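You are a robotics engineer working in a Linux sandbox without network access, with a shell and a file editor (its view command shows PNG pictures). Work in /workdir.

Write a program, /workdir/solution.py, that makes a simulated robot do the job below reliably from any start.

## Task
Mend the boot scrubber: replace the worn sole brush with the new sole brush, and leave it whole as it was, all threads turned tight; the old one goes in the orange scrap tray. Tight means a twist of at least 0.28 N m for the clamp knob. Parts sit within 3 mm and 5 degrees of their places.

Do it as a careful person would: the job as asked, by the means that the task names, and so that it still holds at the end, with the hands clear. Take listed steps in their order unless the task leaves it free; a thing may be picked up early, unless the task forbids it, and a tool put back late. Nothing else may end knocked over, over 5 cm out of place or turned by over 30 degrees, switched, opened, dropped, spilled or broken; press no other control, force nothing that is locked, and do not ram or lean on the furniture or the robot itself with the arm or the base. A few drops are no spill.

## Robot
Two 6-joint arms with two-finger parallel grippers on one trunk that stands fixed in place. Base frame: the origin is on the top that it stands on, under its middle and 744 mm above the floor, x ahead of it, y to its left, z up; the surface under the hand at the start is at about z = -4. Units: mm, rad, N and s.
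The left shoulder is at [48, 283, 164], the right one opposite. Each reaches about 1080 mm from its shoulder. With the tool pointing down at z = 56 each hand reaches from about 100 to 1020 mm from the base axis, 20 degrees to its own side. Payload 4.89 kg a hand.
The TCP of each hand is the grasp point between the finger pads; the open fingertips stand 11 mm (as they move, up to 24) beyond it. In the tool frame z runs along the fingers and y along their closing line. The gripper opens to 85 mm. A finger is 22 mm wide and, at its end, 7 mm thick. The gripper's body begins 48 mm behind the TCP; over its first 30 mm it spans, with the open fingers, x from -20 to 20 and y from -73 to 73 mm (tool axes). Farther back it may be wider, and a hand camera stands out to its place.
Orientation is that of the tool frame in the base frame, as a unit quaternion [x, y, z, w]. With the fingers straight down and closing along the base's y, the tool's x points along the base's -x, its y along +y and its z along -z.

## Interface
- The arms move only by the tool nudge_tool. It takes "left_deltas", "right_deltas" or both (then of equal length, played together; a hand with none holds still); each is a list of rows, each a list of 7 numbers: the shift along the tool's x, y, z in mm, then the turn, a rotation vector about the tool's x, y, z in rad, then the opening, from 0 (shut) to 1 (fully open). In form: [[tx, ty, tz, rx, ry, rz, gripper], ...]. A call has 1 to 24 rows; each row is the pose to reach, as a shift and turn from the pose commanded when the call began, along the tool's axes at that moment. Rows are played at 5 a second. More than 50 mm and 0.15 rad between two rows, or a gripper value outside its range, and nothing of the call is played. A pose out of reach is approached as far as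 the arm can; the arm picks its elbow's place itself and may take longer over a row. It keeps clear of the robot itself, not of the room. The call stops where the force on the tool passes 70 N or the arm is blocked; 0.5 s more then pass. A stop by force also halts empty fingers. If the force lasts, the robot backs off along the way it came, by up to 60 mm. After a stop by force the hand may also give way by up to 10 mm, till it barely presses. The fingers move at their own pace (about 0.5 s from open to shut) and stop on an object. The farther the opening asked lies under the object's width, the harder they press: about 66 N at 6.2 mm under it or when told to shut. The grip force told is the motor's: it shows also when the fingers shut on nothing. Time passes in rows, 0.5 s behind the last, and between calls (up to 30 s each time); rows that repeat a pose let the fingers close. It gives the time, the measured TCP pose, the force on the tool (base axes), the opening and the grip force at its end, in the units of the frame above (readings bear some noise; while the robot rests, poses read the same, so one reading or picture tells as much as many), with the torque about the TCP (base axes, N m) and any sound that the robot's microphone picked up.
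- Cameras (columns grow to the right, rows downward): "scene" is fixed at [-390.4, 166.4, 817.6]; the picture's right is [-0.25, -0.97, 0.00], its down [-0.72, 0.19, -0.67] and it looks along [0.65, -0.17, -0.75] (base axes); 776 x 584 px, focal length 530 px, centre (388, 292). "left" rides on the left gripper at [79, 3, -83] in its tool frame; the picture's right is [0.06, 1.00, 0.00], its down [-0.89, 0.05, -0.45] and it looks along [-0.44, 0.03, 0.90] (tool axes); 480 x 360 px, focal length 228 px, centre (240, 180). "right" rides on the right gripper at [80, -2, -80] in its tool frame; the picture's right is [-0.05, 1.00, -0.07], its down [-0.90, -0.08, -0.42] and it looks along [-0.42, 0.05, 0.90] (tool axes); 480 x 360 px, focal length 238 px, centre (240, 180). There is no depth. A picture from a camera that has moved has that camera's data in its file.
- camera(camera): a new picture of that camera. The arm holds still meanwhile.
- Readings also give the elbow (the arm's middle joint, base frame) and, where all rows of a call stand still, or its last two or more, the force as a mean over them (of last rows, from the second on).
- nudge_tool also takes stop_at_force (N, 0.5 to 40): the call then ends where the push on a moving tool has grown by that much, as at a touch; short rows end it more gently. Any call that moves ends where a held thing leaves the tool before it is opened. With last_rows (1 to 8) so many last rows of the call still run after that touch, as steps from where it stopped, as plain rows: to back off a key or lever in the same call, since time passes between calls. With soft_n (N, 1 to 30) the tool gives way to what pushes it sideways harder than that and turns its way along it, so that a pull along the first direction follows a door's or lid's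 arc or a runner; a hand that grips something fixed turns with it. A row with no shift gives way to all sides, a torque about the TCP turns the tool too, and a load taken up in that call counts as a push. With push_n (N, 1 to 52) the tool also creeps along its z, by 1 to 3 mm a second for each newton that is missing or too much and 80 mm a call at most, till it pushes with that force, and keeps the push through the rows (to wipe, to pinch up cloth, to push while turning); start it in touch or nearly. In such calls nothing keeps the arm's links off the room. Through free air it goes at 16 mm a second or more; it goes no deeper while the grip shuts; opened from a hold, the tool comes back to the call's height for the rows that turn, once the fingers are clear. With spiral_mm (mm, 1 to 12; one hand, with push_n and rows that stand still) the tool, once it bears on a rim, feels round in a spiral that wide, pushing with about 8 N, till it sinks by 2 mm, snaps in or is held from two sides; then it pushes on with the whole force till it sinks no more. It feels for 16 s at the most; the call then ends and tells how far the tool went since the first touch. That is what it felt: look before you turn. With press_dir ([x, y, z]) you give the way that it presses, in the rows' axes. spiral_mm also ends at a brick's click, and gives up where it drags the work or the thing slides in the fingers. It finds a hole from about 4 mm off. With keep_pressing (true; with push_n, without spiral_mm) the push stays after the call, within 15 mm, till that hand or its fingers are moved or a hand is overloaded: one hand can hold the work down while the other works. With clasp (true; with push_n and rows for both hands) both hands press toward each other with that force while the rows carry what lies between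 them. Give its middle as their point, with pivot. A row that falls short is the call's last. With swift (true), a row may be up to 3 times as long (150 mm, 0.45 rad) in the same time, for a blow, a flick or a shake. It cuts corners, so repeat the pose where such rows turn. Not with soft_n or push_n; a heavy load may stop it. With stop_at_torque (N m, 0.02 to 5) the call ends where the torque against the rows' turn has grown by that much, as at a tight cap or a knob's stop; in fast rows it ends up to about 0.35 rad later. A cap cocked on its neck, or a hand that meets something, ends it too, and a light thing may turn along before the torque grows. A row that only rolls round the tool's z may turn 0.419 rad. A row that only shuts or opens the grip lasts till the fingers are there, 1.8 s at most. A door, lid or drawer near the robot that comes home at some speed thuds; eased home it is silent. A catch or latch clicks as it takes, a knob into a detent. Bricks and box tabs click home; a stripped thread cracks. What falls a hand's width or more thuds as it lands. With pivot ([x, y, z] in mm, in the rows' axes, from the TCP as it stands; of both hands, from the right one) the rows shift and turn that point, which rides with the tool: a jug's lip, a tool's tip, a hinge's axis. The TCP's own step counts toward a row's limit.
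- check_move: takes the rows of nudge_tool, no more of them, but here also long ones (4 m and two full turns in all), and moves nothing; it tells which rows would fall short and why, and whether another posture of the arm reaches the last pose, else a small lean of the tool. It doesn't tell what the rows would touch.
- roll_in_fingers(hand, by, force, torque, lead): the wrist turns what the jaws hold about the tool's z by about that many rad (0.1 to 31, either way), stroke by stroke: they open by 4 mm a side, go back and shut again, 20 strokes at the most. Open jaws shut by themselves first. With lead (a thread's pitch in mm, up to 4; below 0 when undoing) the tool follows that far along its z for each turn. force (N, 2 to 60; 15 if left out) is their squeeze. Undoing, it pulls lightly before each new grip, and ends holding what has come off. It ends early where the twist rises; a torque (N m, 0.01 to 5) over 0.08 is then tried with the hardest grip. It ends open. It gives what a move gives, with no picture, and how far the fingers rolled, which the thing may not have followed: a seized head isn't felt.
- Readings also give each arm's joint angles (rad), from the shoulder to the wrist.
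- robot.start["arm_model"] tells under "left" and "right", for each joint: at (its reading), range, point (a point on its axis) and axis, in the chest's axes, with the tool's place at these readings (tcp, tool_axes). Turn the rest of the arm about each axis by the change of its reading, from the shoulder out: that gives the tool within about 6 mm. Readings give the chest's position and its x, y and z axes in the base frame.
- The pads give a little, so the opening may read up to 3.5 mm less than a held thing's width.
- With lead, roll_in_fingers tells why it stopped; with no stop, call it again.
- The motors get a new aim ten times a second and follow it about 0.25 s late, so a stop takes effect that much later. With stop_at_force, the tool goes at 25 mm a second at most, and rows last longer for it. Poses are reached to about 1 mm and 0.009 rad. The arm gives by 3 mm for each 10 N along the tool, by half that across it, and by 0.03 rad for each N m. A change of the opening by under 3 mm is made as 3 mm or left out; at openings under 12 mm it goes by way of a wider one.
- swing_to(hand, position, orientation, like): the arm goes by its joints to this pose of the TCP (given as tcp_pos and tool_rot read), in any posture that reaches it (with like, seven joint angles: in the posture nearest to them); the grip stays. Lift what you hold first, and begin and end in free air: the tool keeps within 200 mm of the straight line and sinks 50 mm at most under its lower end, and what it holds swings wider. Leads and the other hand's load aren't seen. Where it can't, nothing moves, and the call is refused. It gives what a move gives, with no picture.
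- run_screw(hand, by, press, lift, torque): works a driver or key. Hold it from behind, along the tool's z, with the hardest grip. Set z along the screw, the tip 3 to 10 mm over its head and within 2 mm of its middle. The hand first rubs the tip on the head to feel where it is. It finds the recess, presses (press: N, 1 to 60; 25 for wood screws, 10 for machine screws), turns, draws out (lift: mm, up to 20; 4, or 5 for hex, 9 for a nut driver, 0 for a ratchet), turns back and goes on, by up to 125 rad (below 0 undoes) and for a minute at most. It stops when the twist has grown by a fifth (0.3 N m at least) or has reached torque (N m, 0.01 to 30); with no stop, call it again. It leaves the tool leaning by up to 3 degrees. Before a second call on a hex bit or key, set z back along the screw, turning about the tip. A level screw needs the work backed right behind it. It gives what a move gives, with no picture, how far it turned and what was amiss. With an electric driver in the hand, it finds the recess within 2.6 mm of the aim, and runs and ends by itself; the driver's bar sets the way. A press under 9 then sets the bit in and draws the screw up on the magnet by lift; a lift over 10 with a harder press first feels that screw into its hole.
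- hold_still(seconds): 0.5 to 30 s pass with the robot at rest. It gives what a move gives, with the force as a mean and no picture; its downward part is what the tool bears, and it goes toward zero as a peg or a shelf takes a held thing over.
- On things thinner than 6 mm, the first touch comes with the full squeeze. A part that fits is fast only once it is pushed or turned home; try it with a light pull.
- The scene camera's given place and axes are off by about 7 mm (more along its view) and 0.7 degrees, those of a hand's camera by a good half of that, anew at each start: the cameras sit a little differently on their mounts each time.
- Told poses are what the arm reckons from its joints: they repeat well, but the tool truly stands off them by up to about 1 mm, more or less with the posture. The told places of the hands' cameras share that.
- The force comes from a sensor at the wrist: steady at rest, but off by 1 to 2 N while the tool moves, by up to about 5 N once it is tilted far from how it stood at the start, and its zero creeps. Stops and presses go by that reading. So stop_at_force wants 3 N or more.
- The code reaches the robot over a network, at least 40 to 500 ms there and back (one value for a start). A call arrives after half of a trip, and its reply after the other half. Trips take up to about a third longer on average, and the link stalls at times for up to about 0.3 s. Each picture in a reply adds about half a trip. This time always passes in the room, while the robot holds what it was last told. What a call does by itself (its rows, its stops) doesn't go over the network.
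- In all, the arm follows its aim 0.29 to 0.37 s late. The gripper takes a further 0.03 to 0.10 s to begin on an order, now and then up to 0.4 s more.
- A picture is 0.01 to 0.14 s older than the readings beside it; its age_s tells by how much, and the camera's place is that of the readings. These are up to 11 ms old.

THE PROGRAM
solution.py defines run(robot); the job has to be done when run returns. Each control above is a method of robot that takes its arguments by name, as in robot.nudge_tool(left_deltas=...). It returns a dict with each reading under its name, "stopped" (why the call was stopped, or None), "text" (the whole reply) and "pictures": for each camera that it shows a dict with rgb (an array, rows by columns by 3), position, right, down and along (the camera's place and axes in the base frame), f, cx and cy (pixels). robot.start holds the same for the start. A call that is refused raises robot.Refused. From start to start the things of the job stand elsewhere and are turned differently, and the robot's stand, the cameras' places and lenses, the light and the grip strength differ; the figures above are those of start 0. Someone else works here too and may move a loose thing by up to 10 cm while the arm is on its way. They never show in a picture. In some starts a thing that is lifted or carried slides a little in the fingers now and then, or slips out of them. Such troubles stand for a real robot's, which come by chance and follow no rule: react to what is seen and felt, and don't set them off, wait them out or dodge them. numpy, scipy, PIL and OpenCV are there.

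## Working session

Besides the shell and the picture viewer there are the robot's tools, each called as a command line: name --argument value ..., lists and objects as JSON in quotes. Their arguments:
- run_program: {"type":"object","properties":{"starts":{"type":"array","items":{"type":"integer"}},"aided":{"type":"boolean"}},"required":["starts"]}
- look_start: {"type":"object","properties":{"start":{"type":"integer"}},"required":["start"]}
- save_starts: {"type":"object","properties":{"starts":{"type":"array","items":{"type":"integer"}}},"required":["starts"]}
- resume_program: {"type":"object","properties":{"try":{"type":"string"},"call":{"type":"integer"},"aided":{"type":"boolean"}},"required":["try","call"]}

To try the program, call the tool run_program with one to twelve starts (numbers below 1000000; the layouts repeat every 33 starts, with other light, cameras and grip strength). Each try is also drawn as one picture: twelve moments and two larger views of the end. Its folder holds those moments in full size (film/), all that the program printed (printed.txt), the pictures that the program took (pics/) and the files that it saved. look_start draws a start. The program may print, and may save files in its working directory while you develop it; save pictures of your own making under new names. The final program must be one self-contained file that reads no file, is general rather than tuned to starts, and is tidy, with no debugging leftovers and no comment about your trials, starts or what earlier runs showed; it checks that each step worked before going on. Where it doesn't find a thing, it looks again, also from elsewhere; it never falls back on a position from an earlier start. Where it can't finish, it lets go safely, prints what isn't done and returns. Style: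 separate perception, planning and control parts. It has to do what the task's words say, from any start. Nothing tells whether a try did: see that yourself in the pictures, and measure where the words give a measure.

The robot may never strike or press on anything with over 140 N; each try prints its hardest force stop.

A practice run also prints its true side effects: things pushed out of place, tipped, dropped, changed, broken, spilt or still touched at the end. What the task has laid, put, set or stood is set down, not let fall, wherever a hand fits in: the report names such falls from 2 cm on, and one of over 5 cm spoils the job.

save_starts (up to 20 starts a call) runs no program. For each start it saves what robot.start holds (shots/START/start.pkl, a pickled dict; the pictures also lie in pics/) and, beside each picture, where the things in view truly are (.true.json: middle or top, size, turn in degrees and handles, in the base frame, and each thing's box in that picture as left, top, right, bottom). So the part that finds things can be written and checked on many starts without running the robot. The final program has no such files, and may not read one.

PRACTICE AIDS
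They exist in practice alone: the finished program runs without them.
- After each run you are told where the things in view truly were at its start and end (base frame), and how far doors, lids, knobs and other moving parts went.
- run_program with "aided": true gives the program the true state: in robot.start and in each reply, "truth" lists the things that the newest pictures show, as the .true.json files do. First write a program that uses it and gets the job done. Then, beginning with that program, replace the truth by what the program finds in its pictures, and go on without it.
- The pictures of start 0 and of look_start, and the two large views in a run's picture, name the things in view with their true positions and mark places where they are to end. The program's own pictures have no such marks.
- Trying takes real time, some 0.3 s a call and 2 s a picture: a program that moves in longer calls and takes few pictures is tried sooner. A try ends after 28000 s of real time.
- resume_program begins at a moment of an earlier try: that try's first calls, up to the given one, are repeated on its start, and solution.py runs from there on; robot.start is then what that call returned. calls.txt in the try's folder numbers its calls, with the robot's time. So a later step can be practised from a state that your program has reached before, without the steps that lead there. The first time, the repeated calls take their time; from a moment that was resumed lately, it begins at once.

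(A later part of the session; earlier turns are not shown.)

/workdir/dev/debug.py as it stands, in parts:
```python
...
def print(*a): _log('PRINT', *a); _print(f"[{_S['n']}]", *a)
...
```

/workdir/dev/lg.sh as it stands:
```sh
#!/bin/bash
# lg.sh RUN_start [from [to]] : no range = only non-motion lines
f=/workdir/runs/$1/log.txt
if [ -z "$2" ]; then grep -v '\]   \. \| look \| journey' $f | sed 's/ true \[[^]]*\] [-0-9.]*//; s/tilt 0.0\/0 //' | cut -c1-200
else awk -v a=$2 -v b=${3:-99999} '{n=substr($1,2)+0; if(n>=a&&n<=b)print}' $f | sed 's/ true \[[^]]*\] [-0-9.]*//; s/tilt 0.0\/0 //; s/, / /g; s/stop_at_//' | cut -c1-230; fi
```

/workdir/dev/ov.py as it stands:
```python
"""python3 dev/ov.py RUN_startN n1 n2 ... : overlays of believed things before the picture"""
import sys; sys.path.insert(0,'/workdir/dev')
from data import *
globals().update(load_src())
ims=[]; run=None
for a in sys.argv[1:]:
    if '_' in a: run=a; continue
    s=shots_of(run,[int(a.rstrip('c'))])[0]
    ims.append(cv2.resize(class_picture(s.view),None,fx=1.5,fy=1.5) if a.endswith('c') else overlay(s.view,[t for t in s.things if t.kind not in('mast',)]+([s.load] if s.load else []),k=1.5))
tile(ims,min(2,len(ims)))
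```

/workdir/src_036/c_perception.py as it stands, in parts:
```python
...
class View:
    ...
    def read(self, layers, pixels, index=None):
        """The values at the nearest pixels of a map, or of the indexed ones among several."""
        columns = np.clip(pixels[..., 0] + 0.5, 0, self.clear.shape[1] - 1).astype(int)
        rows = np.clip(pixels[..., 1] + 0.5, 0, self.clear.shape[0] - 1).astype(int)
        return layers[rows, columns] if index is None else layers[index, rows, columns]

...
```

```bash
cd /workdir && dev/lg.sh 036_start103 226 273 | cut -c1-230; echo; dev/lg.sh 036_start99 208 219 | cut -c1-260
```

```text
[226 563s] look right
[226 563s] track True frame err [-0.5 -3.7  0.4] yaw 0.3 sup 0.87 250
[227 567s]   . r 2 [0. 0. 0.] rz 0.00 g 0  -> [411.1 -330.0 33.1] F [-0.52 0.13 0.61] T [-0.01 -0.02 0.07] w 2.8 34.4 
[228 569s]   . r 5 [   0.    0. -135.] rz 0.00 g 0  -> [410.3 -331.0 167.7] F [-0.7 0.5 -2.5] T [-0.15 0.06 0.0] w 2.8 34.5 
[229 569s] look right
[229 569s] held frame err [-1.5  0.5  1.3] yaw -0.3 tilt 0.4/1  SLID [-4.4  0.  -0.9] frame err [-1.5 -3.8  2.2] yaw 0.0 tilt 1.7/1 sup 0.93 175
[230 570s]   . r 1 [ 0.   0.  -2.4] rz 0.00 g 0 {'force': 28.5} -> [410.7 -331.1 170.7] F [-0.5 0.4 -2.7] T [-0.11 0.05 -0.01] w 2.8 33.8 
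[230 570s]  journey right [ 99.5 -40.1 193.6] [[1] [1] [2 63 2]] 0.2s
[231 574s]   . r 11 [ 289.9 -311.   -23.7] rz -0.15 g 0  -> [100.9 -40.4 195.6] F [-0.4 -0.2 -2.2] T [-0.07 0.09 0.02] w 2.8 34.4 
[232 574s] look right
[232 574s] held frame err [ 0.3 -4.7  2.4] yaw 0.9 tilt 0.5/2 
[232 574s]  assembly None base err [-0.8 -0.9  0.5] yaw -0.1 len 279.8 sup 0.56 140
[232 574s] track True base err [-0.8 -0.9  0.5] yaw -0.1 sup 0.56 140
[233 576s]   . r 1 [ 1.7 -1.6 29.5] rz -0.00 g 0  -> [99.1 -39.8 166.5] F [-0.4 0.8 -2.5] T [-0.21 0.08 0.02] w 2.8 34.4 
[234 578s]   . r 1 [ 0.3 -0.1  0.4] rz -0.00 g 0  -> [99.0 -38.7 165.8] F [-0.5 0.3 -1.8] T [-0.14 0.07 0.01] w 2.8 34.0 
[235 579s]   . r 1 [-0.8 -0.2 -0.2] rz -0.00 g 0  -> [98.6 -39.9 165.9] F [-0.1 0.4 -2.0] T [-0.16 0.12 0.01] w 2.8 34.1 
[236 581s]   . r 8 [ 0.4  0.2 15. ] rz 0.00 g 0 {'force': 8.5} -> [98.9 -40.0 156.3] F [-0.2 0.5 0.7] T [0.19 0.01 0.03] w 2.8 34.0 stopped in row 8 (right hand): the force on t
[237 586s]   . r 2 [0. 0. 0.] rz 0.00 g 0 {'push_n': 10.5 'spiral_mm': 6} -> [98.6 -39.6 147.6] F [-1.22 0.25 4.91] T [-0.15 -0.05 0.0] w 2.8 34.4 stopped in row 2 (right hand): it sank and be the right tool went since the first t
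[238 588s]   . r 17 [  1.3 -11.5  80.1] rz 0.00 g 0 {'force': 10.5} -> [98.6 -38.8 146.7] F [-1.5 0.9 0.1] T [-0.13 -0.11 0.05] w 2.8 34.4 stopped in row 3 (right hand): the force on t
[239 601s]   . r 2 [ 0.  0. -0.] rz -0.00 g 0 {'push_n': 10.5 'spiral_mm': 6} -> [96.6 -45.6 115.9] F [-1.65 -0.52 4.19] T [-0.21 -0.02 -0.08] w 2.8 34.3 stopped in row 2 (right hand): it sank and be the right tool went since the 
[240 603s]   . r 10 [ -7.4 -10.   47.7] rz 0.00 g 0 {'force': 10.5} -> [96.2 -46.8 107.8] F [0.0 -1.6 -3.4] T [-0.33 0.07 -0.26] w 2.8 34.6 stopped in row 5 (right hand): the force on t
[241 607s]   . r 2 [0. 0. 0.] rz -0.00 g 0 {'push_n': 10.5 'spiral_mm': 6} -> [94.7 -49.7 87.5] F [-1.48 -2.63 1.67] T [-0.19 -0.01 -0.01] w 2.8 34.4 stopped in row 2 (right hand): it sank and be the right tool went since the firs
[242 609s]   . r 5 [-5.3 -6.  19.3] rz 0.00 g 0 {'force': 10.5} -> [94.6 -49.7 87.4] F [-1.1 0.5 -2.2] T [-0.09 -0.03 -0.05] w 2.8 33.6 stopped in row 3 (right hand): the force on t
[242 609s] PRINT Trying again: the frame did not go into its place.
[243 614s]   . r 21 [ 26.5  30.5 -96.9] rz -0.00 g 0 {'force': 30} -> [94.6 -49.8 192.0] F [-0.8 1.1 -3.3] T [-0.25 0.03 -0.07] w 2.8 34.4 
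[244 616s]   . r 5 [  6.3   7.3 -23.1] rz -0.00 g 0 {'force': 30} -> [94.8 -49.3 217.4] F [-0.8 1.1 -3.3] T [-0.24 0.0 -0.05] w 2.8 34.4 
[244 616s]  journey right [ 380.6 -330.3  168.1] [[1] [1] [2 79 2]] 0.2s
[245 617s]   . l 1 [-0.2 -0.2 -0.5] rz 0.00 g 57  -> [354.0 360.7 399.5] F [1.4 -0.8 -1.0] T [0.11 0.19 -0.01] w 57.5 0.2 
[246 620s]   . r 10 [-312.3  251.4   47.1] rz -0.45 g 0  -> [380.1 -330.3 167.3] F [-0.5 0.7 -2.2] T [-0.25 0.02 0.01] w 2.8 34.3 
[247 620s] look right
[247 620s] held frame err [ 0.7 -3.3 -0.5] yaw 0.8 tilt 0.2/4  SLID [ 0.8  0.9 -0.9] frame err [ 1.1 -2.1  0.3] yaw 0.0 tilt 5.2/4 sup 0.72 149
[248 622s]   . r 3 [ 2.3  1.3 86.6] rz -0.02 g 0  -> [380.6 -330.7 81.5] F [-0.2 0.4 -1.8] T [-0.16 0.09 0.02] w 2.8 34.5 
[249 624s]   . r 1 [ 0.4 -0.   0.8] rz 0.01 g 0  -> [380.1 -329.9 79.9] F [-0.6 0.4 -1.9] T [-0.17 0.02 0.04] w 2.8 33.8 
[250 625s]   . r 1 [-0.8 -0.  -0.7] rz -0.00 g 0  -> [381.0 -330.0 80.1] F [-0.5 0.9 -2.0] T [-0.24 0.04 0.05] w 2.8 34.7 
[251 627s]   . r 8 [ 4.4  1.  36.7] rz 0.00 g 0 {'force': 8.5} -> [380.9 -331.0 43.6] F [-0.7 -0.2 -2.1] T [-0.09 -0.01 0.03] w 2.8 33.8 
[252 630s]   . r 10 [ 2.1  0.5 17.9] rz 0.00 g 0 {'force': 6.5} -> [381.8 -330.0 33.1] F [-0.4 -0.2 0.1] T [0.27 -0.05 -0.01] w 2.8 34.3 stopped in row 10 (right hand): the force on 
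[253 631s]   . r 2 [ 0.  0. -0.] rz -0.00 g 10  -> [381.3 -330.5 32.9] F [-0.4 0.26 0.61] T [-0.01 -0.08 0.0] w 9.9 0.0 
[254 633s]   . r 5 [ -13.1   -0.  -134.4] rz -0.00 g 10  -> [382.0 -326.1 167.3] F [-0.4 0.7 -0.3] T [-0.07 -0.07 0.0] w 9.9 0.0 
[255 633s] look right
[255 633s] track True frame err [ 0.1 -0.5  0.4] yaw 0.2 sup 0.96 160
[255 633s]  journey right [ 397.4 -272.5  214.3] [[1] [1] [2 19 2]] 0.0s
[256 637s]   . r 9 [ 37.1  40.  -50.6] rz -1.04 g 85  -> [396.0 -268.1 212.6] F [-0.5 0.4 -0.1] T [-0.03 -0.1 0.0] w 85.3 0.1 
[257 637s] look right
[257 637s]  journey right [ 425.9 -300.1  214.3] [[1] [1] [2 35 2]] 0.0s
[258 642s]   . r 17 [-28.1 -27.6   4.3] rz -1.58 g 85  -> [424.3 -296.0 212.5] F [-0.2 1.2 0.4] T [-0.19 -0.03 0.0] w 85.3 0.0 
[259 642s] look right
[259 642s]  journey right [ 425.9 -244.8  214.3] [[1] [1] [2 55 2]] 0.0s
[260 648s]   . r 21 [-40.7  -0.7   7.4] rz 2.48 g 85  -> [424.5 -254.6 210.7] F [-0.1 0.5 0.4] T [-0.03 -0.05 0.03] w 85.3 0.0 
[261 650s]   . r 6 [10.4  9.  -2.4] rz 0.71 g 85  -> [424.8 -240.5 211.1] F [-0.8 -0.1 0.5] T [0.04 -0.12 0.04] w 85.3 0.1 
[262 650s] look right
[262 650s] identify True 3  frame err [-0.7  0.9  0.4] yaw 0.3 sup 0.98 627 11.9s
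[262 650s] PLAN frame ('right' array([ 30.9 -66.1  32.5]) 'cost 96' 'to' array([160.2  -3.9  25.6])) 0.8s
[262 650s]  journey right [ 382.8 -331.   167.5] [[1] [1] [2 37 2]] 0.0s
[263 665s]   . r 5 [-79.5 -40.6  59.3] rz -0.56 g 85  -> [381.5 -327.5 166.5] F [-0.2 0.5 0.5] T [-0.08 -0.02 0.02] w 85.3 0.0 
[264 665s] look right
[264 665s] track True frame err [-0.6  0.6  0.4] yaw 0.3 sup 0.97 230
[265 668s]   . r 4 [ -1.8   0.3 101.8] rz -0.00 g 16  -> [383.2 -332.4 65.5] F [-0.5 0.5 0.2] T [-0.06 -0.09 0.01] w 15.5 0.2 
[266 669s]   . r 1 [1.1 0.2 0.7] rz -0.00 g 16  -> [383.0 -331.2 64.3] F [-0.4 0.0 0.7] T [0.0 -0.05 0.02] w 15.5 0.1 
[267 670s]   . r 1 [-0.  -0.2 -0.5] rz -0.00 g 16  -> [382.9 -331.2 65.1] F [-0.3 0.5 0.5] T [-0.07 -0.03 0.02] w 15.5 0.1 
[268 672s]   . r 7 [-0.   0.  32.3] rz -0.00 g 16 {'force': 7} -> [382.6 -331.1 32.8] F [-0.4 0.3 0.8] T [-0.04 -0.05 0.02] w 15.5 0.1 
[269 672s] look right
[269 672s] track False frame err [-61.6  13.6   0.4] yaw 0.3 sup 0.02 204
[270 676s]   . r 2 [-0. -0.  0.] rz -0.00 g 0  -> [382.5 -331.1 32.8] F [-0.39 0.35 0.68] T [-0.09 -0.08 0.01] w 0.0 31.0 
[271 677s]   . r 2 [-0. -0.  0.] rz -0.00 g 16  -> [382.5 -331.1 32.8] F [-0.38 0.39 0.62] T [-0.05 -0.06 0.01] w 16.0 0.0 
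[271 677s] PRINT Trying again: the fingers did not close on the part.
[272 679s]   . r 2 [ 0. -0.  0.] rz -0.00 g 24  -> [382.5 -331.1 32.7] F [-0.36 0.42 0.6] T [-0.04 -0.06 0.01] w 23.9 0.0 
[273 684s]   . r 21 [  -0.1    0.  -105. ] rz -0.00 g 24 {'force': 30} -> [382.5 -330.9 138.3] F [-0.5 0.8 0.2] T [-0.11 -0.09 0.02] w 23.9 0.0 

[208 464s]   . l 2 [-0.  0.  0.] rz -0.00 g 0  -> [224.0 -355.4 20.4] F [0.46 0.6 2.82] T [-0.46 0.16 0.0] w 55.2 50.9 
[209 465s]   . l 4 [ 24.7   0.  -96.9] rz -0.00 g 0  -> [224.0 -354.9 120.1] F [0.8 0.7 -1.3] T [-0.1 0.1 0.02] w 55.2 51.8 
[210 465s] look left
[210 465s] held new brush err [ 0.   1.  -1.3] yaw -0.1 tilt 0.4/0 
[210 465s]  journey left [252.2  23.  132.9] [[2 125 2] [1] [2 85 5]] 6.9s
[211 477s]   . l 20 [ 657.3   79.8 -120.9] rz -0.19 g 0  -> [304.0 250.9 401.3] F [0.2 0.0 -1.8] T [0.0 0.01 0.01] w 55.2 51.4 
[212 482s]   . l 21 [-175.4  -39.   160.3] rz -2.62 g 0  -> [299.2 71.7 240.5] F [0.3 0.4 -1.1] T [-0.05 0.05 0.0] w 55.2 52.0 
[213 485s]   . l 9 [ 51.3  48.7 105.7] rz -0.88 g 0  -> [250.2 23.0 133.3] F [0.0 0.1 -1.1] T [-0.03 0.0 0.02] w 55.2 51.5 
[214 485s] look left
[214 485s] held new brush err [ 0.8 -0.2 -1.2] yaw -0.1 tilt 0.3/1 
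[214 485s]  assembly None base err [ 0.   0.6 -0. ] yaw -0.3 len 305.9 sup 0.50 144
[214 485s] track True base err [ 0.   0.6 -0. ] yaw -0.3 sup 0.50 144
[215 488s]   . l 3 [-17.5  -1.4  73.1] rz 0.00 g 0  -> [252.0 23.0 58.5] F [0.1 0.5 -1.6] T [-0.07 -0.01 0.02] w 55.2 51.2 
[216 490s]   . l 8 [-3.7  0.  14.5] rz 0.00 g 0 {'force': 7.5} -> [253.0 22.5 47.6] F [0.0 0.1 -0.4] T [-0.04 0.01 0.01] w 55.2 50.7 stopped in row 8 (left hand): the force on th
[217 494s]   . l 2 [ 0.  0. -0.] rz -0.00 g 0 {'push_n': 9.5 'spiral_mm': 6} -> [252.6 22.9 39.6] F [-0.45 0.68 4.64] T [-0.14 0.01 -0.02] w 55.2 50.9 stopped in row 2 (left hand): it sank and bea the left tool went since the firs
[218 495s]   . l 8 [-5.   0.1 13.8] rz -0.00 g 0 {'force': 7.5} -> [252.7 23.0 39.6] F [0.3 -0.6 -0.3] T [-0.07 -0.07 -0.01] w 55.2 51.3 stopped in row 3 (left hand): the force on th
[219 513s]   . l 2 [ 0. -0.  0.] rz 0.00 g 0 {'push_n': 9.5 'spiral_mm': 6} -> [252.0 23.5 38.3] F [0.98 0.32 5.76] T [-0.2 0.28 -0.59] w 55.2 52.1  the left tool went since the first touch: [-0.7 0.5 -1.1]
[219 513s] PRINT Trying again: the new brush did not go into its place.
```

```bash
cd /workdir && cat > dev/ins.py <<'E'
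"""Per insertion: kind, errors before it, spirals used."""
import re,sys,collections
S=collections.defaultdict(list)
for r in sys.argv[1:]:
    L=open(r+'/log.txt').read().split('\n')
    for i,l in enumerate(L):
        if 'track True base' in l or 'track False base' in l:
            h=next(x for x in L[i::-1] if '] held' in x); kind=re.search(r'held (.*?) (err|at)',h)[1]
            seq=[]
            for x in L[i+1:]:
                if '] look' in x or 'PRINT' in x: break
                if 'spiral' in x: seq.append(re.search(r'first touch: (\[.*?\])',x)[1] if 'first touch' in x else '?')
            fail='did not go' in x
            S[kind].append((len(seq),fail))
            if seq and kind!='knob': print(r[5:],l.split()[0],kind,'FAIL'*fail,'SLID'*('SLID' in h),' '.join(seq))
for k,v in S.items(): print(k,len(v),collections.Counter(v))
E
python3 dev/ins.py runs/028_* runs/029_* runs/034_* runs/036_*; grep -a SLID runs/0{28,29,34,36}_*/log.txt | sed 's/log.txt//; s/runs.//' | cut -c1-210; python3 dev/ov.py 036_start103 229
```

```text
028_start10 [220 side brush   [1.7, 0.8, -19.9]
028_start11 [181 new brush   [-0.7, -1.3, -7.0] [0.7, -1.1, -7.4]
028_start12 [174 new brush  SLID [-0.9, 0.5, -0.8]
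028_start13 [175 new brush  SLID [0.0, 1.6, -7.1]
028_start14 [208 new brush   [-0.1, -2.5, -0.2]
028_start15 [205 side brush   [0.4, 0.3, -20.5]
028_start16 [169 new brush   [-0.9, 0.0, -13.4]
028_start17 [194 frame   [-1.1, 2.6, -0.4]
028_start17 [285 side brush  SLID [1.4, 0.0, -19.9]
029_start20 [185 new brush   [1.1, -0.2, -14.1]
029_start22 [177 new brush FAIL  [-0.5, 1.8, -6.4] [-3.1, -4.0, -1.0]
029_start22 [239 frame   [-5.0, -4.3, -2.8]
029_start23 [184 new brush   [0.2, -0.6, -12.7]
029_start25 [202 frame   ?
029_start25 [225 side brush   [-0.2, 0.3, -19.3]
029_start26 [178 new brush   [-0.2, 0.3, -5.1]
029_start28 [216 side brush   [-1.7, -0.3, -20.3]
029_start29 [213 frame  SLID [-1.3, 0.0, -13.1] [-5.2, 7.6, -68.0]
034_start23 [188 new brush   [0.6, 0.2, -13.4]
034_start24 [190 new brush   [0.4, -1.3, -10.4]
034_start24 [274 side brush   [-1.5, -0.3, -19.9]
036_start102 [186 new brush   [1.7, 2.9, -7.7]
036_start103 [232 frame FAIL  [-0.3, -0.1, -9.1] [-2.0, -6.1, -31.0] [-1.2, -2.7, -15.1]
036_start103 [292 frame  SLID [0.9, -2.1, -81.0]
036_start113 [256 side brush   [0.6, -1.9, 0.0]
036_start118 [206 frame   [-0.6, -1.1, -0.5]
036_start121 [200 new brush FAIL  [-0.1, 5.2, -10.0] [-3.4, 3.5, 0.6]
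036_start125 [240 side brush   [-0.5, 0.0, -20.3]
036_start128 [201 frame  SLID [2.2, -7.2, -75.4]
036_start128 [247 side brush   [-0.4, 0.1, -22.5]
036_start99 [214 new brush FAIL  [-0.1, 0.2, -8.2] [-0.7, 0.5, -1.1]
new brush 46 Counter({(0, False): 32, (1, False): 10, (2, True): 3, (2, False): 1})
frame 43 Counter({(0, False): 35, (1, False): 6, (2, False): 1, (3, True): 1})
side brush 80 Counter({(0, False): 71, (1, False): 9})
knob 82 Counter({(0, False): 54, (1, False): 28})
028_start10/:[104 294s] held side brush err [2.1 0.3 2.2] yaw 0.2 tilt 0.4/0  SLID [-0.3 -0.3  3.3] side brush err [ 2.5 -0.  -1.1] yaw 0.1 tilt 1.0/0 true [449.0, -500.0, 152.0] 90.0 sup 0.94 103
028_start11/:[144 353s] held frame err [ 0.  -0.6 -0.8] yaw 0.3 tilt 0.5/0  SLID [ 0.3  0.5 -3.6] frame err [-0.3 -0.   2.8] yaw 0.6 tilt 2.0/0 true [372.0, 402.0, 148.0] 0.0 sup 0.67 120
028_start12/:[174 434s] held new brush err [-0.3  1.1  6.3] yaw 0.4 tilt 0.3/1  SLID [-3.   0.   6.7] new brush err [ 0.  -0.2 -0.9] yaw 0.5 tilt 1.0/1 true [218.0, -108.0, 121.0] 104.0 sup 0.95 103
028_start13/:[175 430s] held new brush err [ 0.1 -0.9  3.7] yaw 0.3 tilt 0.1/0  SLID [-2.7 -0.3  4.9] new brush err [ 0.9  0.4 -1.7] yaw 0.3 tilt 1.1/0 true [287.0, -127.0, 125.0] -108.0 sup 0.88 115
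028_start13/:[214 530s] held frame err [-0.8 -0.9  5.3] yaw 0.0 tilt 0.5/1  SLID [-2.1 -0.7  3.6] frame err [0.5 0.9 1.7] yaw 0.0 tilt 0.9/1 true [286.0, -126.0, 173.0] -108.0 sup 0.96 131
028_start14/:[151 415s] held frame err [-1.4  0.4  4.2] yaw 0.1 tilt 0.4/14  SLID [-1.4 -0.   2.1] frame err [-0.1 -0.4  2.1] yaw -0.3 tilt 13.9/14 true [501.0, 250.0, 144.0] -30.0 sup 0.66 146
028_start17/:[155 400s] held worn brush err [0.4 0.1 2.3] yaw 0.1 tilt 0.2/1  SLID [-2.   0.1  5.2] worn brush err [ 1.1  0.2 -3.2] yaw 0.3 tilt 0.8/1 true [364.0, 232.0, 114.0] -3.0 sup 0.91 47
028_start17/:[257 625s] held side brush err [  2.3 -28.6 -15.8] yaw 160.1 tilt 29.0/29  SLID [ 5.6 -0.4 -0.7] side brush err [  7.9 -29.1 -16.5] yaw 179.8 tilt 29.4/29 true [123.0, -146.0, 172.0] 110.0 sup 0.71
028_start17/:[285 691s] held side brush err [0.7 0.7 1.9] yaw -0.2 tilt 0.3/2  SLID [-1.2 -1.2  2.1] side brush err [ 1.7 -0.6 -0.2] yaw -0.4 tilt 1.9/2 true [335.0, -91.0, 186.0] 84.0 sup 0.89 98
028_start18/:[188 472s] held frame err [-0.6 -0.3 -0.5] yaw 0.2 tilt 0.2/0  SLID [ 0.8 -0.4 -2.9] frame err [-1.1  0.5  2.4] yaw 0.3 tilt 1.7/0 true [307.0, -44.0, 169.0] -85.0 sup 1.00 109
028_start19/:[139 416s] held frame err [ 0.3  0.8 -0.9] yaw -0.0 tilt 0.3/0  SLID [-1.5  0.5 -5.2] frame err [-1.2  0.4  4.3] yaw 0.6 tilt 1.6/0 true [398.0, -302.0, 143.0] 0.0 sup 0.99 176
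028_start2/:[181 434s] held new brush err [ 0.1 -2.4  4.8] yaw 0.0 tilt 0.2/1  SLID [0.3 0.5 5.7] new brush err [ 0.3 -0.6 -0.7] yaw -0.1 tilt 0.5/1 true [252.0, -17.0, 123.0] 101.0 sup 0.88 114
028_start5/:[99 281s] held side brush err [ 0.8 -0.4  9.9] yaw -0.3 tilt 0.0/0  SLID [-1.8 -0.2 11. ] side brush err [ 2.3 -1.5 -1.1] yaw -0.4 tilt 0.4/0 true [399.0, -451.0, 148.0] 60.0 sup 0.93 110
028_start5/:[137 351s] held frame err [-0.3  0.2 -0. ] yaw -0.2 tilt 0.2/1  SLID [-0.6  0.3 -2.6] frame err [-0.  -0.4  2.6] yaw -0.1 tilt 2.1/1 true [550.0, 224.0, 146.0] -90.0 sup 0.84 135
029_start14/:[100 276s] held side brush err [-0.2 -0.4  6.8] yaw 0.1 tilt 0.1/0  SLID [-1.3  0.2  6.8] side brush err [ 1.1 -0.3  0. ] yaw 0.1 tilt 0.5/0 true [301.0, -599.0, 157.0] 90.0 sup 0.95 123
029_start14/:[201 452s] held frame err [-1.1 -0.3  7.6] yaw 0.1 tilt 0.4/1  SLID [0.4 0.1 5.3] frame err [-1.   0.1  2.3] yaw 0.1 tilt 1.5/1 true [257.0, -168.0, 171.0] -97.0 sup 0.86 141
029_start14/:[243 526s] held side brush err [ 0.9 -0.9  4.6] yaw -0.3 tilt 0.4/0  SLID [-0.4  0.1  4.6] side brush err [ 1.3 -0.8 -0.1] yaw -0.4 tilt 0.5/0 true [246.0, -259.0, 190.0] 84.0 sup 0.93 125
029_start22/:[188 456s] held new brush err [ 0.3  0.4 -3. ] yaw 0.7 tilt 0.2/4  SLID [ 0.4 -0.  -1.7] new brush err [ 0.4  0.4 -1.3] yaw 0.3 tilt 4.1/4 true [127.0, 100.0, 117.0] 179.0 sup 0.85 108
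029_start22/:[237 555s] held frame err [ 0.5  1.8 -0.4] yaw -0.0 tilt 0.4/1  SLID [-1.7  0.  -3.4] frame err [0.5 0.1 3. ] yaw -0.1 tilt 1.8/1 true [476.0, -424.0, 150.0] -90.0 sup 0.96 110
029_start25/:[162 392s] held worn brush err [-2.2 -0.3 -3.8] yaw 0.3 tilt 0.5/1  SLID [-0.8  0.3  4. ] worn brush err [-1.9 -0.4 -7.9] yaw 0.1 tilt 3.8/1 true [49.0, 190.0, 123.0] -150.0 sup 0.72 66
029_start27/:[171 356s] held new brush err [-0.5 -0.9  1.8] yaw -0.5 tilt 0.2/1  SLID [-1.3  0.2  3.3] new brush err [-0.3 -1.3 -1.8] yaw -0.1 tilt 1.0/1 true [227.0, -49.0, 128.0] 95.0 sup 0.87 97
029_start29/:[187 428s] held new brush err [-0.3 -0.1  5.9] yaw -0.2 tilt 0.3/1  SLID [-1.7  0.3  6.9] new brush err [-0.5 -0.3 -1.2] yaw 0.0 tilt 0.9/1 true [332.0, -149.0, 111.0] 106.0 sup 0.81 117
029_start29/:[210 466s] held frame err [-0.3 -0.4  5.7] yaw 0.3 tilt 0.3/5  SLID [1.4 0.4 2.2] frame err [-1.6 -0.   3.4] yaw -1.0 tilt 6.1/5 true [399.0, -424.0, 144.0] 0.0 sup 0.98 152
029_start29/:[213 472s] held frame err [-0.6  0.9  3.2] yaw -1.3 tilt 0.7/3  SLID [2.4 0.  1.7] frame err [-0.8  3.4  1.8] yaw -1.6 tilt 2.4/3 true [165.0, -9.0, 177.0] -85.0 sup 0.95 149
034_start23/:[363 945s] held knob err [-0.9  0.3  6.8] yaw 4.2 tilt 0.2/1  SLID [-0.   0.   5.4] knob err [-0.8  0.3  1.4] yaw 4.2 tilt 0.2/1 true [163.0, 63.0, 176.0] 43.0 sup 0.94 25
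034_start24/:[148 364s] held frame err [-0.1 -1.5  0.6] yaw -0.0 tilt 0.1/0  SLID [-1.2 -0.4 -2.7] frame err [-0.4 -0.2  3.3] yaw 0.2 tilt 1.7/0 true [400.0, -399.0, 143.0] -60.0 sup 0.91 138
034_start24/:[250 554s] held side brush err [-0.4  0.7  4.2] yaw 0.1 tilt 0.4/0  SLID [-1.3  0.1  4.8] side brush err [ 1.   0.8 -0.6] yaw 0.1 tilt 0.4/0 true [356.0, 424.0, 153.0] -89.0 sup 0.92 101
034_start30/:[100 281s] held side brush err [ 1.  -1.3  4.5] yaw -0.3 tilt 0.6/0  SLID [-0.9 -0.3  4.7] side brush err [ 1.2 -2.1 -0.2] yaw -0.2 tilt 0.3/0 true [323.0, -424.0, 151.0] 30.0 sup 0.72 104
034_start30/:[220 518s] held frame err [-0.2  1.3  2.5] yaw 0.4 tilt 0.3/1  SLID [-0.8 -0.2 -2.2] frame err [-0.3  0.5  4.7] yaw 0.4 tilt 1.9/1 true [251.0, -16.0, 166.0] -79.0 sup 0.95 155
034_start31/:[147 385s] held frame err [-0.7  0.4  8.5] yaw -0.1 tilt 0.5/1  SLID [ 0.8 -0.   4.9] frame err [0.1 0.4 3.6] yaw 0.1 tilt 1.4/1 true [475.0, -426.0, 141.0] 0.0 sup 0.99 145
034_start31/:[167 423s] held worn brush err [ 0.4 -0.3  2.1] yaw 0.5 tilt 0.1/1  SLID [-1.3  0.1  6.5] worn brush err [ 0.1 -0.2 -4.6] yaw 0.5 tilt 0.9/1 true [348.0, 278.0, 113.0] -13.0 sup 0.75 62
034_start31/:[186 458s] held new brush err [-0.1 -2.1  4.4] yaw -0.2 tilt 0.1/4  SLID [-1.   0.1  6.1] new brush err [-0.1 -0.1 -1.4] yaw -0.1 tilt 4.4/4 true [284.0, 23.0, 122.0] -87.0 sup 0.85 104
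034_start32/:[101 305s] held side brush err [ 0.3  0.4 10.9] yaw 0.2 tilt 0.3/0  SLID [-0.7 -0.5 10.2] side brush err [ 1.  -0.2  0.7] yaw 0.0 tilt 0.5/0 true [324.0, -475.0, 154.0] 90.0 sup 0.90 119
034_start34/:[203 472s] held frame err [0.5 0.1 0.2] yaw 0.1 tilt 0.5/1  SLID [ 0.9 -0.1 -2.8] frame err [-0.3 -0.   3. ] yaw 0.2 tilt 1.5/1 true [400.0, 424.0, 148.0] -180.0 sup 1.00 119
036_start102/:[142 340s] held frame err [ 2.2 -1.  -1.2] yaw -0.0 tilt 0.2/0  SLID [3.  3.  3.2] frame err [ 1.1  3.1 -4.4] yaw -1.8 tilt 5.2/0 true [498.0, 326.0, 144.0] -30.0 sup 0.98 96
036_start102/:[206 456s] held frame err [ 1.  -0.6 -1.1] yaw -0.5 tilt 0.6/1  SLID [2.1 2.8 2.7] frame err [ 0.5  2.9 -3.8] yaw -2.3 tilt 4.7/1 true [498.0, 323.0, 143.0] -28.0 sup 0.97 96
036_start102/:[209 462s] held frame err [ 2.7  0.5 -3.1] yaw -1.5 tilt 0.4/5  SLID [-1.3 -2.7 -4.2] frame err [-0.  -0.7  1. ] yaw -0.0 tilt 5.1/5 true [149.0, -43.0, 172.0] -100.0 sup 0.98 97
036_start103/:[206 527s] held new brush err [1.4 1.2 6.2] yaw -0.1 tilt 0.2/3  SLID [-0.3  0.2  7.4] new brush err [ 0.1  0.5 -1.1] yaw 0.1 tilt 3.2/3 true [226.0, -316.0, 113.0] 40.0 sup 0.90 134
036_start103/:[210 536s] held new brush err [-0.9 -1.2  0.8] yaw -0.1 tilt 0.2/3  SLID [-0.5  0.4  1.8] new brush err [-0.6 -1.1 -1. ] yaw -0.2 tilt 2.7/3 true [163.0, -1.0, 130.0] -81.0 sup 0.89 148
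036_start103/:[229 569s] held frame err [-1.5  0.5  1.3] yaw -0.3 tilt 0.4/1  SLID [-4.4  0.  -0.9] frame err [-1.5 -3.8  2.2] yaw 0.0 tilt 1.7/1 true [478.0, -301.0, 150.0] -90.0 sup 0.93 175
036_start103/:[247 620s] held frame err [ 0.7 -3.3 -0.5] yaw 0.8 tilt 0.2/4  SLID [ 0.8  0.9 -0.9] frame err [ 1.1 -2.1  0.3] yaw 0.0 tilt 5.2/4 true [424.0, -272.0, 151.0] -61.0 sup 0.72 149
036_start103/:[290 727s] held frame err [-1.3  0.  -0.4] yaw 0.4 tilt 0.3/1  SLID [-1.3 -0.4 -3. ] frame err [-0.9 -1.3  2.6] yaw 0.5 tilt 1.7/1 true [486.0, -285.0, 151.0] -60.0 sup 0.71 136
036_start103/:[292 731s] held frame err [-1.4 -2.5  2.9] yaw 0.3 tilt 0.2/2  SLID [-1.6  0.4  1.9] frame err [-0.8 -4.1  1. ] yaw 0.1 tilt 2.6/2 true [161.0, -2.0, 174.0] -81.0 sup 0.95 147
036_start109/:[226 546s] held frame err [-0.8  0.2  0.4] yaw -0.4 tilt 0.2/0  SLID [-0.6  0.1 -3.4] frame err [-0.7 -0.3  3.8] yaw -0.3 tilt 1.7/0 true [463.0, 276.0, 143.0] -89.0 sup 0.97 139
036_start113/:[146 387s] held frame err [-0.2  1.   0.7] yaw -0.3 tilt 0.6/10  SLID [-0.7  0.4 -1.6] frame err [0.2 0.3 2.2] yaw -0.2 tilt 9.8/10 true [260.0, -168.0, 174.0] -95.0 sup 0.89 145
036_start113/:[190 466s] held new brush err [-0.1 -0.   4.2] yaw -0.1 tilt 0.3/1  SLID [-0.5  0.3  4.3] new brush err [ 0.3  0.5 -0. ] yaw -0.1 tilt 0.6/1 true [259.0, -169.0, 124.0] -96.0 sup 0.88 107
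036_start118/:[142 369s] held frame err [-0.7 -0.7 -0.3] yaw 0.2 tilt 0.8/1  SLID [-0.2  0.2 -3.2] frame err [-0.9 -1.   2.9] yaw 0.7 tilt 2.0/1 true [400.0, -299.0, 144.0] 0.0 sup 1.00 178
036_start121/:[210 516s] held new brush err [-0.6  0.4 -4. ] yaw -0.1 tilt 0.7/4  SLID [-0.7  0.2 -1.8] new brush err [ 0.5  0.6 -2.4] yaw -0.1 tilt 4.4/4 true [124.0, 99.0, 121.0] 180.0 sup 0.82 130
036_start125/:[117 312s] held side brush err [0.  1.1 6. ] yaw -0.3 tilt 0.1/0  SLID [-2.   0.3  6.4] side brush err [ 1.8  0.3 -0.5] yaw -0.2 tilt 0.9/0 true [600.0, 248.0, 160.0] -120.0 sup 0.88 107
036_start128/:[199 498s] held frame err [-0.8 -0.7  0.2] yaw 0.4 tilt 0.7/1  SLID [ 2.3  0.3 -2. ] frame err [-3.1 -0.3  2.1] yaw -0.2 tilt 1.9/1 true [375.0, -423.0, 149.0] -1.0 sup 0.99 125
036_start128/:[201 504s] held frame err [-0.9  3.1  3.1] yaw -0.8 tilt 0.4/2  SLID [-6.3  0.2  0.6] frame err [-0.3 -3.2  2.3] yaw -0.4 tilt 2.7/2 true [170.0, -8.0, 172.0] -86.0 sup 0.93 144
036_start99/:[179 400s] held new brush err [0.9 3.9 8.7] yaw 0.1 tilt 0.1/24  SLID [-5.7 -0.  10.8] new brush err [ 1.6  6.7 -3.2] yaw 0.0 tilt 18.7/24 true [146.0, -260.0, 107.0] 77.0 sup 0.85 100
036_start99/:[184 410s] held new brush err [ 0.1  5.5 -5.6] yaw -0.6 tilt 0.2/5  SLID [ 3.6 -0.1  0.2] new brush err [ 0.2  2.4 -3.9] yaw -0.2 tilt 4.0/5 true [226.0, -355.0, 121.0] 91.0 sup 0.88 102
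036_start99/:[226 534s] held new brush err [-0.4  1.4  5. ] yaw -0.6 tilt 0.7/5  SLID [-3.2  0.   6.3] new brush err [ 0.4  0.1 -1.9] yaw -0.2 tilt 4.1/5 true [176.0, -150.0, 106.0] 122.0 sup 0.90 94
036_start99/:[317 702s] held side brush err [0.7 0.1 3.2] yaw -0.4 tilt 0.2/0  SLID [-1.6  0.1  4. ] side brush err [ 1.9  1.  -0.8] yaw -0.4 tilt 0.8/0 true [302.0, -59.0, 192.0] 122.0 sup 0.95 96
```

View /workdir/view/a.png

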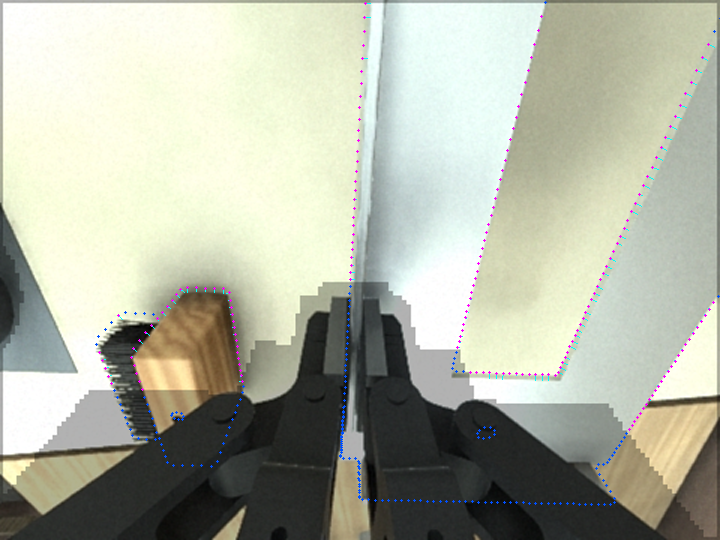

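```bash
cd /workdir && sed -n 95,284p src/c_perception.py
```

```text
        self.told = pose(picture["position"], Rotation.from_matrix(axes).as_matrix())
        self.focal, self.centre = picture["f"], np.array([picture["cx"], picture["cy"]]) - 0.5
        self.lens, self.tool, self.opening = lens, tool, opening
        self.image = np.asarray(picture["rgb"], np.float32)
        self.blurred = cv2.blur(self.image, (5, 5))
        rows, columns = self.image.shape[:2]
        rays = self.rays(np.stack(np.meshgrid(np.arange(1, columns, 3), np.arange(1, rows, 3)), -1))
        gripper = [replace(solid, half=solid.half + 2).placed(tool) for solid in gripper_solids(opening)]
        clear = ~blocked(self.eye, rays, body) & (cast(gripper, self.eye, rays)[1] < 0)
        self.clear = np.pad(cv2.resize(np.float32(clear), (columns, rows))[2:-2, 2:-2] > 0.9, 2)

    @cached_property
    def shares(self):
        return colour_shares(self.image, self.lens.exposed(self.blurred[::3, ::3][self.clear[::3, ::3]]))

    @property
    def camera(self):
        return self.told @ pose(self.lens.error[:3], turn(self.lens.error[3:]))

    @property
    def eye(self):
        return self.camera[:3, 3]

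    def project(self, points):
        local = apply(inverse(self.camera), points)
        return self.centre + self.focal * local[..., :2] / np.maximum(local[..., 2:], 1e-3)

    def rays(self, pixels):
        flat = (pixels - self.centre) / self.focal
        return unit(np.concatenate([flat, np.ones_like(flat[..., :1])], -1)) @ self.camera[:3, :3].T

    def read(self, layers, pixels, index=None):
        """The values at the nearest pixels of a map, or of the indexed ones among several."""
        columns = np.clip(pixels[..., 0] + 0.5, 0, self.clear.shape[1] - 1).astype(int)
        rows = np.clip(pixels[..., 1] + 0.5, 0, self.clear.shape[0] - 1).astype(int)
        return layers[rows, columns] if index is None else layers[index, rows, columns]

    def sees(self, points, solids=()):
        """Which points are in the picture, hidden neither by the robot nor by the solids."""
        offsets = points - self.eye
        free = cast(solids, self.eye, unit(offsets))[0] > np.linalg.norm(offsets, axis=-1) - 0.6
        return free & self.read(self.clear, self.project(points))


class Outline:
    """The places in a view where a thing's colour should give way to another."""

    def __init__(self, view, thing, others, spacing=5.0):
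        self.view, self.masked = view, thing.kind != "fingers"
        eye, own = view.eye, thing.solids()
        solids = own + [solid for other in others for solid in other.solids()]
        stride = spacing * np.linalg.norm(thing.frame[:3, 3] - eye) / view.focal
        edges = [solid.edges(eye, stride) for solid in own]
        points, ways = (np.concatenate(part) for part in zip(*edges))
        source = np.repeat(np.arange(len(own)), [len(edge[0]) for edge in edges])
        pixels = view.project(points)
        normals = unit(view.project(points + ways) - pixels)[:, ::-1] * [1, -1]
        reach, met = cast(solids, eye, view.rays(pixels + np.reshape([0, -0.7, 0.7], (3, 1, 1)) * normals))
        colours = colours_of(solids)
        sharpness = np.array([SHARPNESS.get(solid.colour, 1.0) for solid in own])[source]
        flipped = met[2] == source
        inner, outer = colours[source], colours[np.where(flipped, met[1], met[2])]
        keep = (flipped != (met[1] == source)) & (inner != outer) & (sharpness > 0)
        keep &= reach[0] > np.linalg.norm(points - eye, axis=1) - 0.6
        self.points, self.normals = points[keep], np.where(flipped[:, None], -normals, normals)[keep]
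        self.inner, self.outer, self.sharpness = inner[keep], outer[keep], sharpness[keep]

    def contrast(self, pixels, gap):
        """How well the colours to both sides of the pixels agree (up to 1), and where they can be seen."""
        view, inside, outside = self.view, pixels - gap * self.normals, pixels + gap * self.normals
        seen = view.read(view.clear, inside) & view.read(view.clear, outside) | (not self.masked)
        inner, outer = (view.read(view.shares, inside, colour) - view.read(view.shares, outside, colour)
                        for colour in (self.inner, self.outer))
        return (0.7 * inner - 0.3 * outer) * seen, seen

    def measure(self, reach):
        """How many pixels out along its normal each edge really lies, and how much that counts."""
        steps = np.arange(-reach - 2, reach + 2.1, 0.5)
        pixels = self.view.project(self.points) + steps[:, None, None] * self.normals
        along = self.normals[:, ::-1] * [1, -1]
        profile = sum(cv2.remap(self.view.image, np.float32(pixels + k * along), None, cv2.INTER_LINEAR)
                      for k in (-1.5, 0, 1.5)) / 3
        slope = np.linalg.norm(ndimage.gaussian_filter1d(profile, 1.0, axis=0, order=1), axis=-1)
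        contrast = np.maximum(self.contrast(pixels, 2.0)[0], 0)
        best = (contrast * np.sqrt(slope) * np.exp(-0.3 * (steps[:, None] / reach) ** 2))[4:-4].argmax(0) + 4
        window, each = best + np.arange(-3, 4)[:, None], np.arange(len(best))
        peak = np.maximum(slope[window, each] - 0.5 * slope[window, each].max(0), 1e-6)
        return (steps[window] * peak).sum(0) / peak.sum(0), np.clip(2.5 * contrast[best, each] - 0.25, 0, 1)


def support(views, thing, others):
    """The share of a thing's visible outline that the views bear out, and how many samples say so."""
    borne = seen = 0
    for view in views:
        outline = Outline(view, thing, others)
        if len(outline.points):
            telling = np.maximum(outline.sharpness, 0.3) * (1 - KINSHIP[outline.inner, outline.outer])
            visible = outline.contrast(view.project(outline.points), 2.0)[1] * telling
            borne, seen = borne + outline.measure(2)[1] @ visible, seen + visible.sum()
    return borne / max(seen, 1), seen


def merit(views, thing, others):
    """How strongly the views speak for a thing; not above zero if they don't."""
    share, count = support(views, thing, others)
    return (share - 0.5) * count - 6


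def coverage(views, thing, others):
    """How many more pixels have the colour that they should with the thing than without it."""
    own, rest = thing.solids(), [solid for other in others for solid in other.solids()]
    total = 0.0
    for view in views:
        corners = np.clip(view.project(thing.points(1e3)), 0, view.clear.shape[::-1])
        pixels = grid(*(np.arange(low, high, 3) for low, high in zip(corners.min(0), corners.max(0))), 0)[..., :2]
        (near, front), (far, behind) = (cast(solids, view.eye, view.rays(pixels)) for solids in (own, rest))
        gain = view.read(view.shares, pixels, colours_of(own)[front]) - view.read(view.shares, pixels, colours_of(rest)[behind])
        total += 9 * gain[(near < far) & view.read(view.clear, pixels)].sum()
    return total


@dataclass
class Freedom:
    """How far some things may be off, together: in shift, turn, size and stretch along y, about a pivot."""
    things: list
    pivot: np.ndarray
    shift: tuple
    spin: tuple
    size: float = 0.0
    stretch: float = 0.0

    def __post_init__(self):
        self.spread = np.array([*self.shift, *self.spin, self.size, self.stretch], float)
        self.change = np.zeros(8)

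    def motion(self, points):
        """How the points move for each of the eight ways, per unit of its spread."""
        axes, arms = self.pivot[:3, :3].T, points - self.pivot[:3, 3]
        return np.stack([*(axis + 0 * arms for axis in axes), *(np.cross(axis, arms) for axis in axes),
                         arms, np.outer(arms @ axes[1], axes[1])], -1) * self.spread

    def move(self, step):
        self.change += step
        shift, spin, (size, stretch) = np.split(step * self.spread, (3, 6))
        moved = self.pivot @ pose(shift, turn(spin))
        for thing in self.things:
            local = inverse(self.pivot) @ thing.frame
            thing.frame = moved @ shifted(local, local[:3, 3] * size)
            thing.scale, thing.stretch = thing.scale * (1 + size), thing.stretch + stretch
        self.pivot = moved


LENS_SPREAD = np.array([2.5, 2.5, 4.0, 0.006, 0.006, 0.006])


def refine(views, freedoms, others=(), reaches=(8, 5, 3, 2, 2), calibrate=False):
    """Move the things till their outlines lie on the edges in the views; if asked, correct the cameras too."""
    things = list(dict.fromkeys(thing for freedom in freedoms for thing in freedom.things))
    scenery = things + [other for other in others if other not in things]
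    lenses = list(dict.fromkeys(view.lens for view in views)) if calibrate else []
    for reach in reaches:
        known = np.concatenate([freedom.change for freedom in freedoms] + [lens.error / LENS_SPREAD for lens in lenses])
        rows, offsets, weights = [np.zeros((0, len(known)))], [[]], [[]]
        for view in views:
            fingers = [Thing("fingers", view.tool)] * (calibrate and view.opening > FULL_OPENING - 1)
            for thing in things + fingers:
                outline = Outline(view, thing, [other for other in scenery if other is not thing])
                if not len(outline.points):
                    continue
                local = apply(inverse(view.camera), outline.points)
                inward = -(outline.normals * local[:, :2]).sum(1) / local[:, 2]
                in_camera = view.focal / local[:, 2:] * np.column_stack([outline.normals, inward])
                in_base = in_camera @ view.camera[:3, :3].T
                rows.append(np.hstack(
                    [np.einsum("ni,nij->nj", in_base, f.motion(outline.points)) * (thing in f.things) for f in freedoms]
                    + [np.hstack([-in_camera, np.cross(in_camera, local)]) * LENS_SPREAD * (lens is view.lens) for lens in lenses]))
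                offset, weight = outline.measure(reach)
                offsets.append(offset)
                weights.append(weight * outline.sharpness)
        rows, offsets, weights = np.concatenate(rows), np.concatenate(offsets), np.concatenate(weights)
        step = np.zeros(len(known))
        for tolerance in np.geomspace(reach, reach / 4, 6):
            trust = weights / (1 + ((offsets - rows @ step) / tolerance) ** 2)
            step = np.linalg.solve(rows.T * trust @ rows + np.eye(len(known)), rows.T @ (trust * offsets) - known)
        for index, freedom in enumerate(freedoms):
            freedom.move(step[8 * index:8 * index + 8])
        for lens, part in zip(lenses, step[8 * len(freedoms):].reshape(-1, 6)):
            lens.error = lens.error + part * LENS_SPREAD
```

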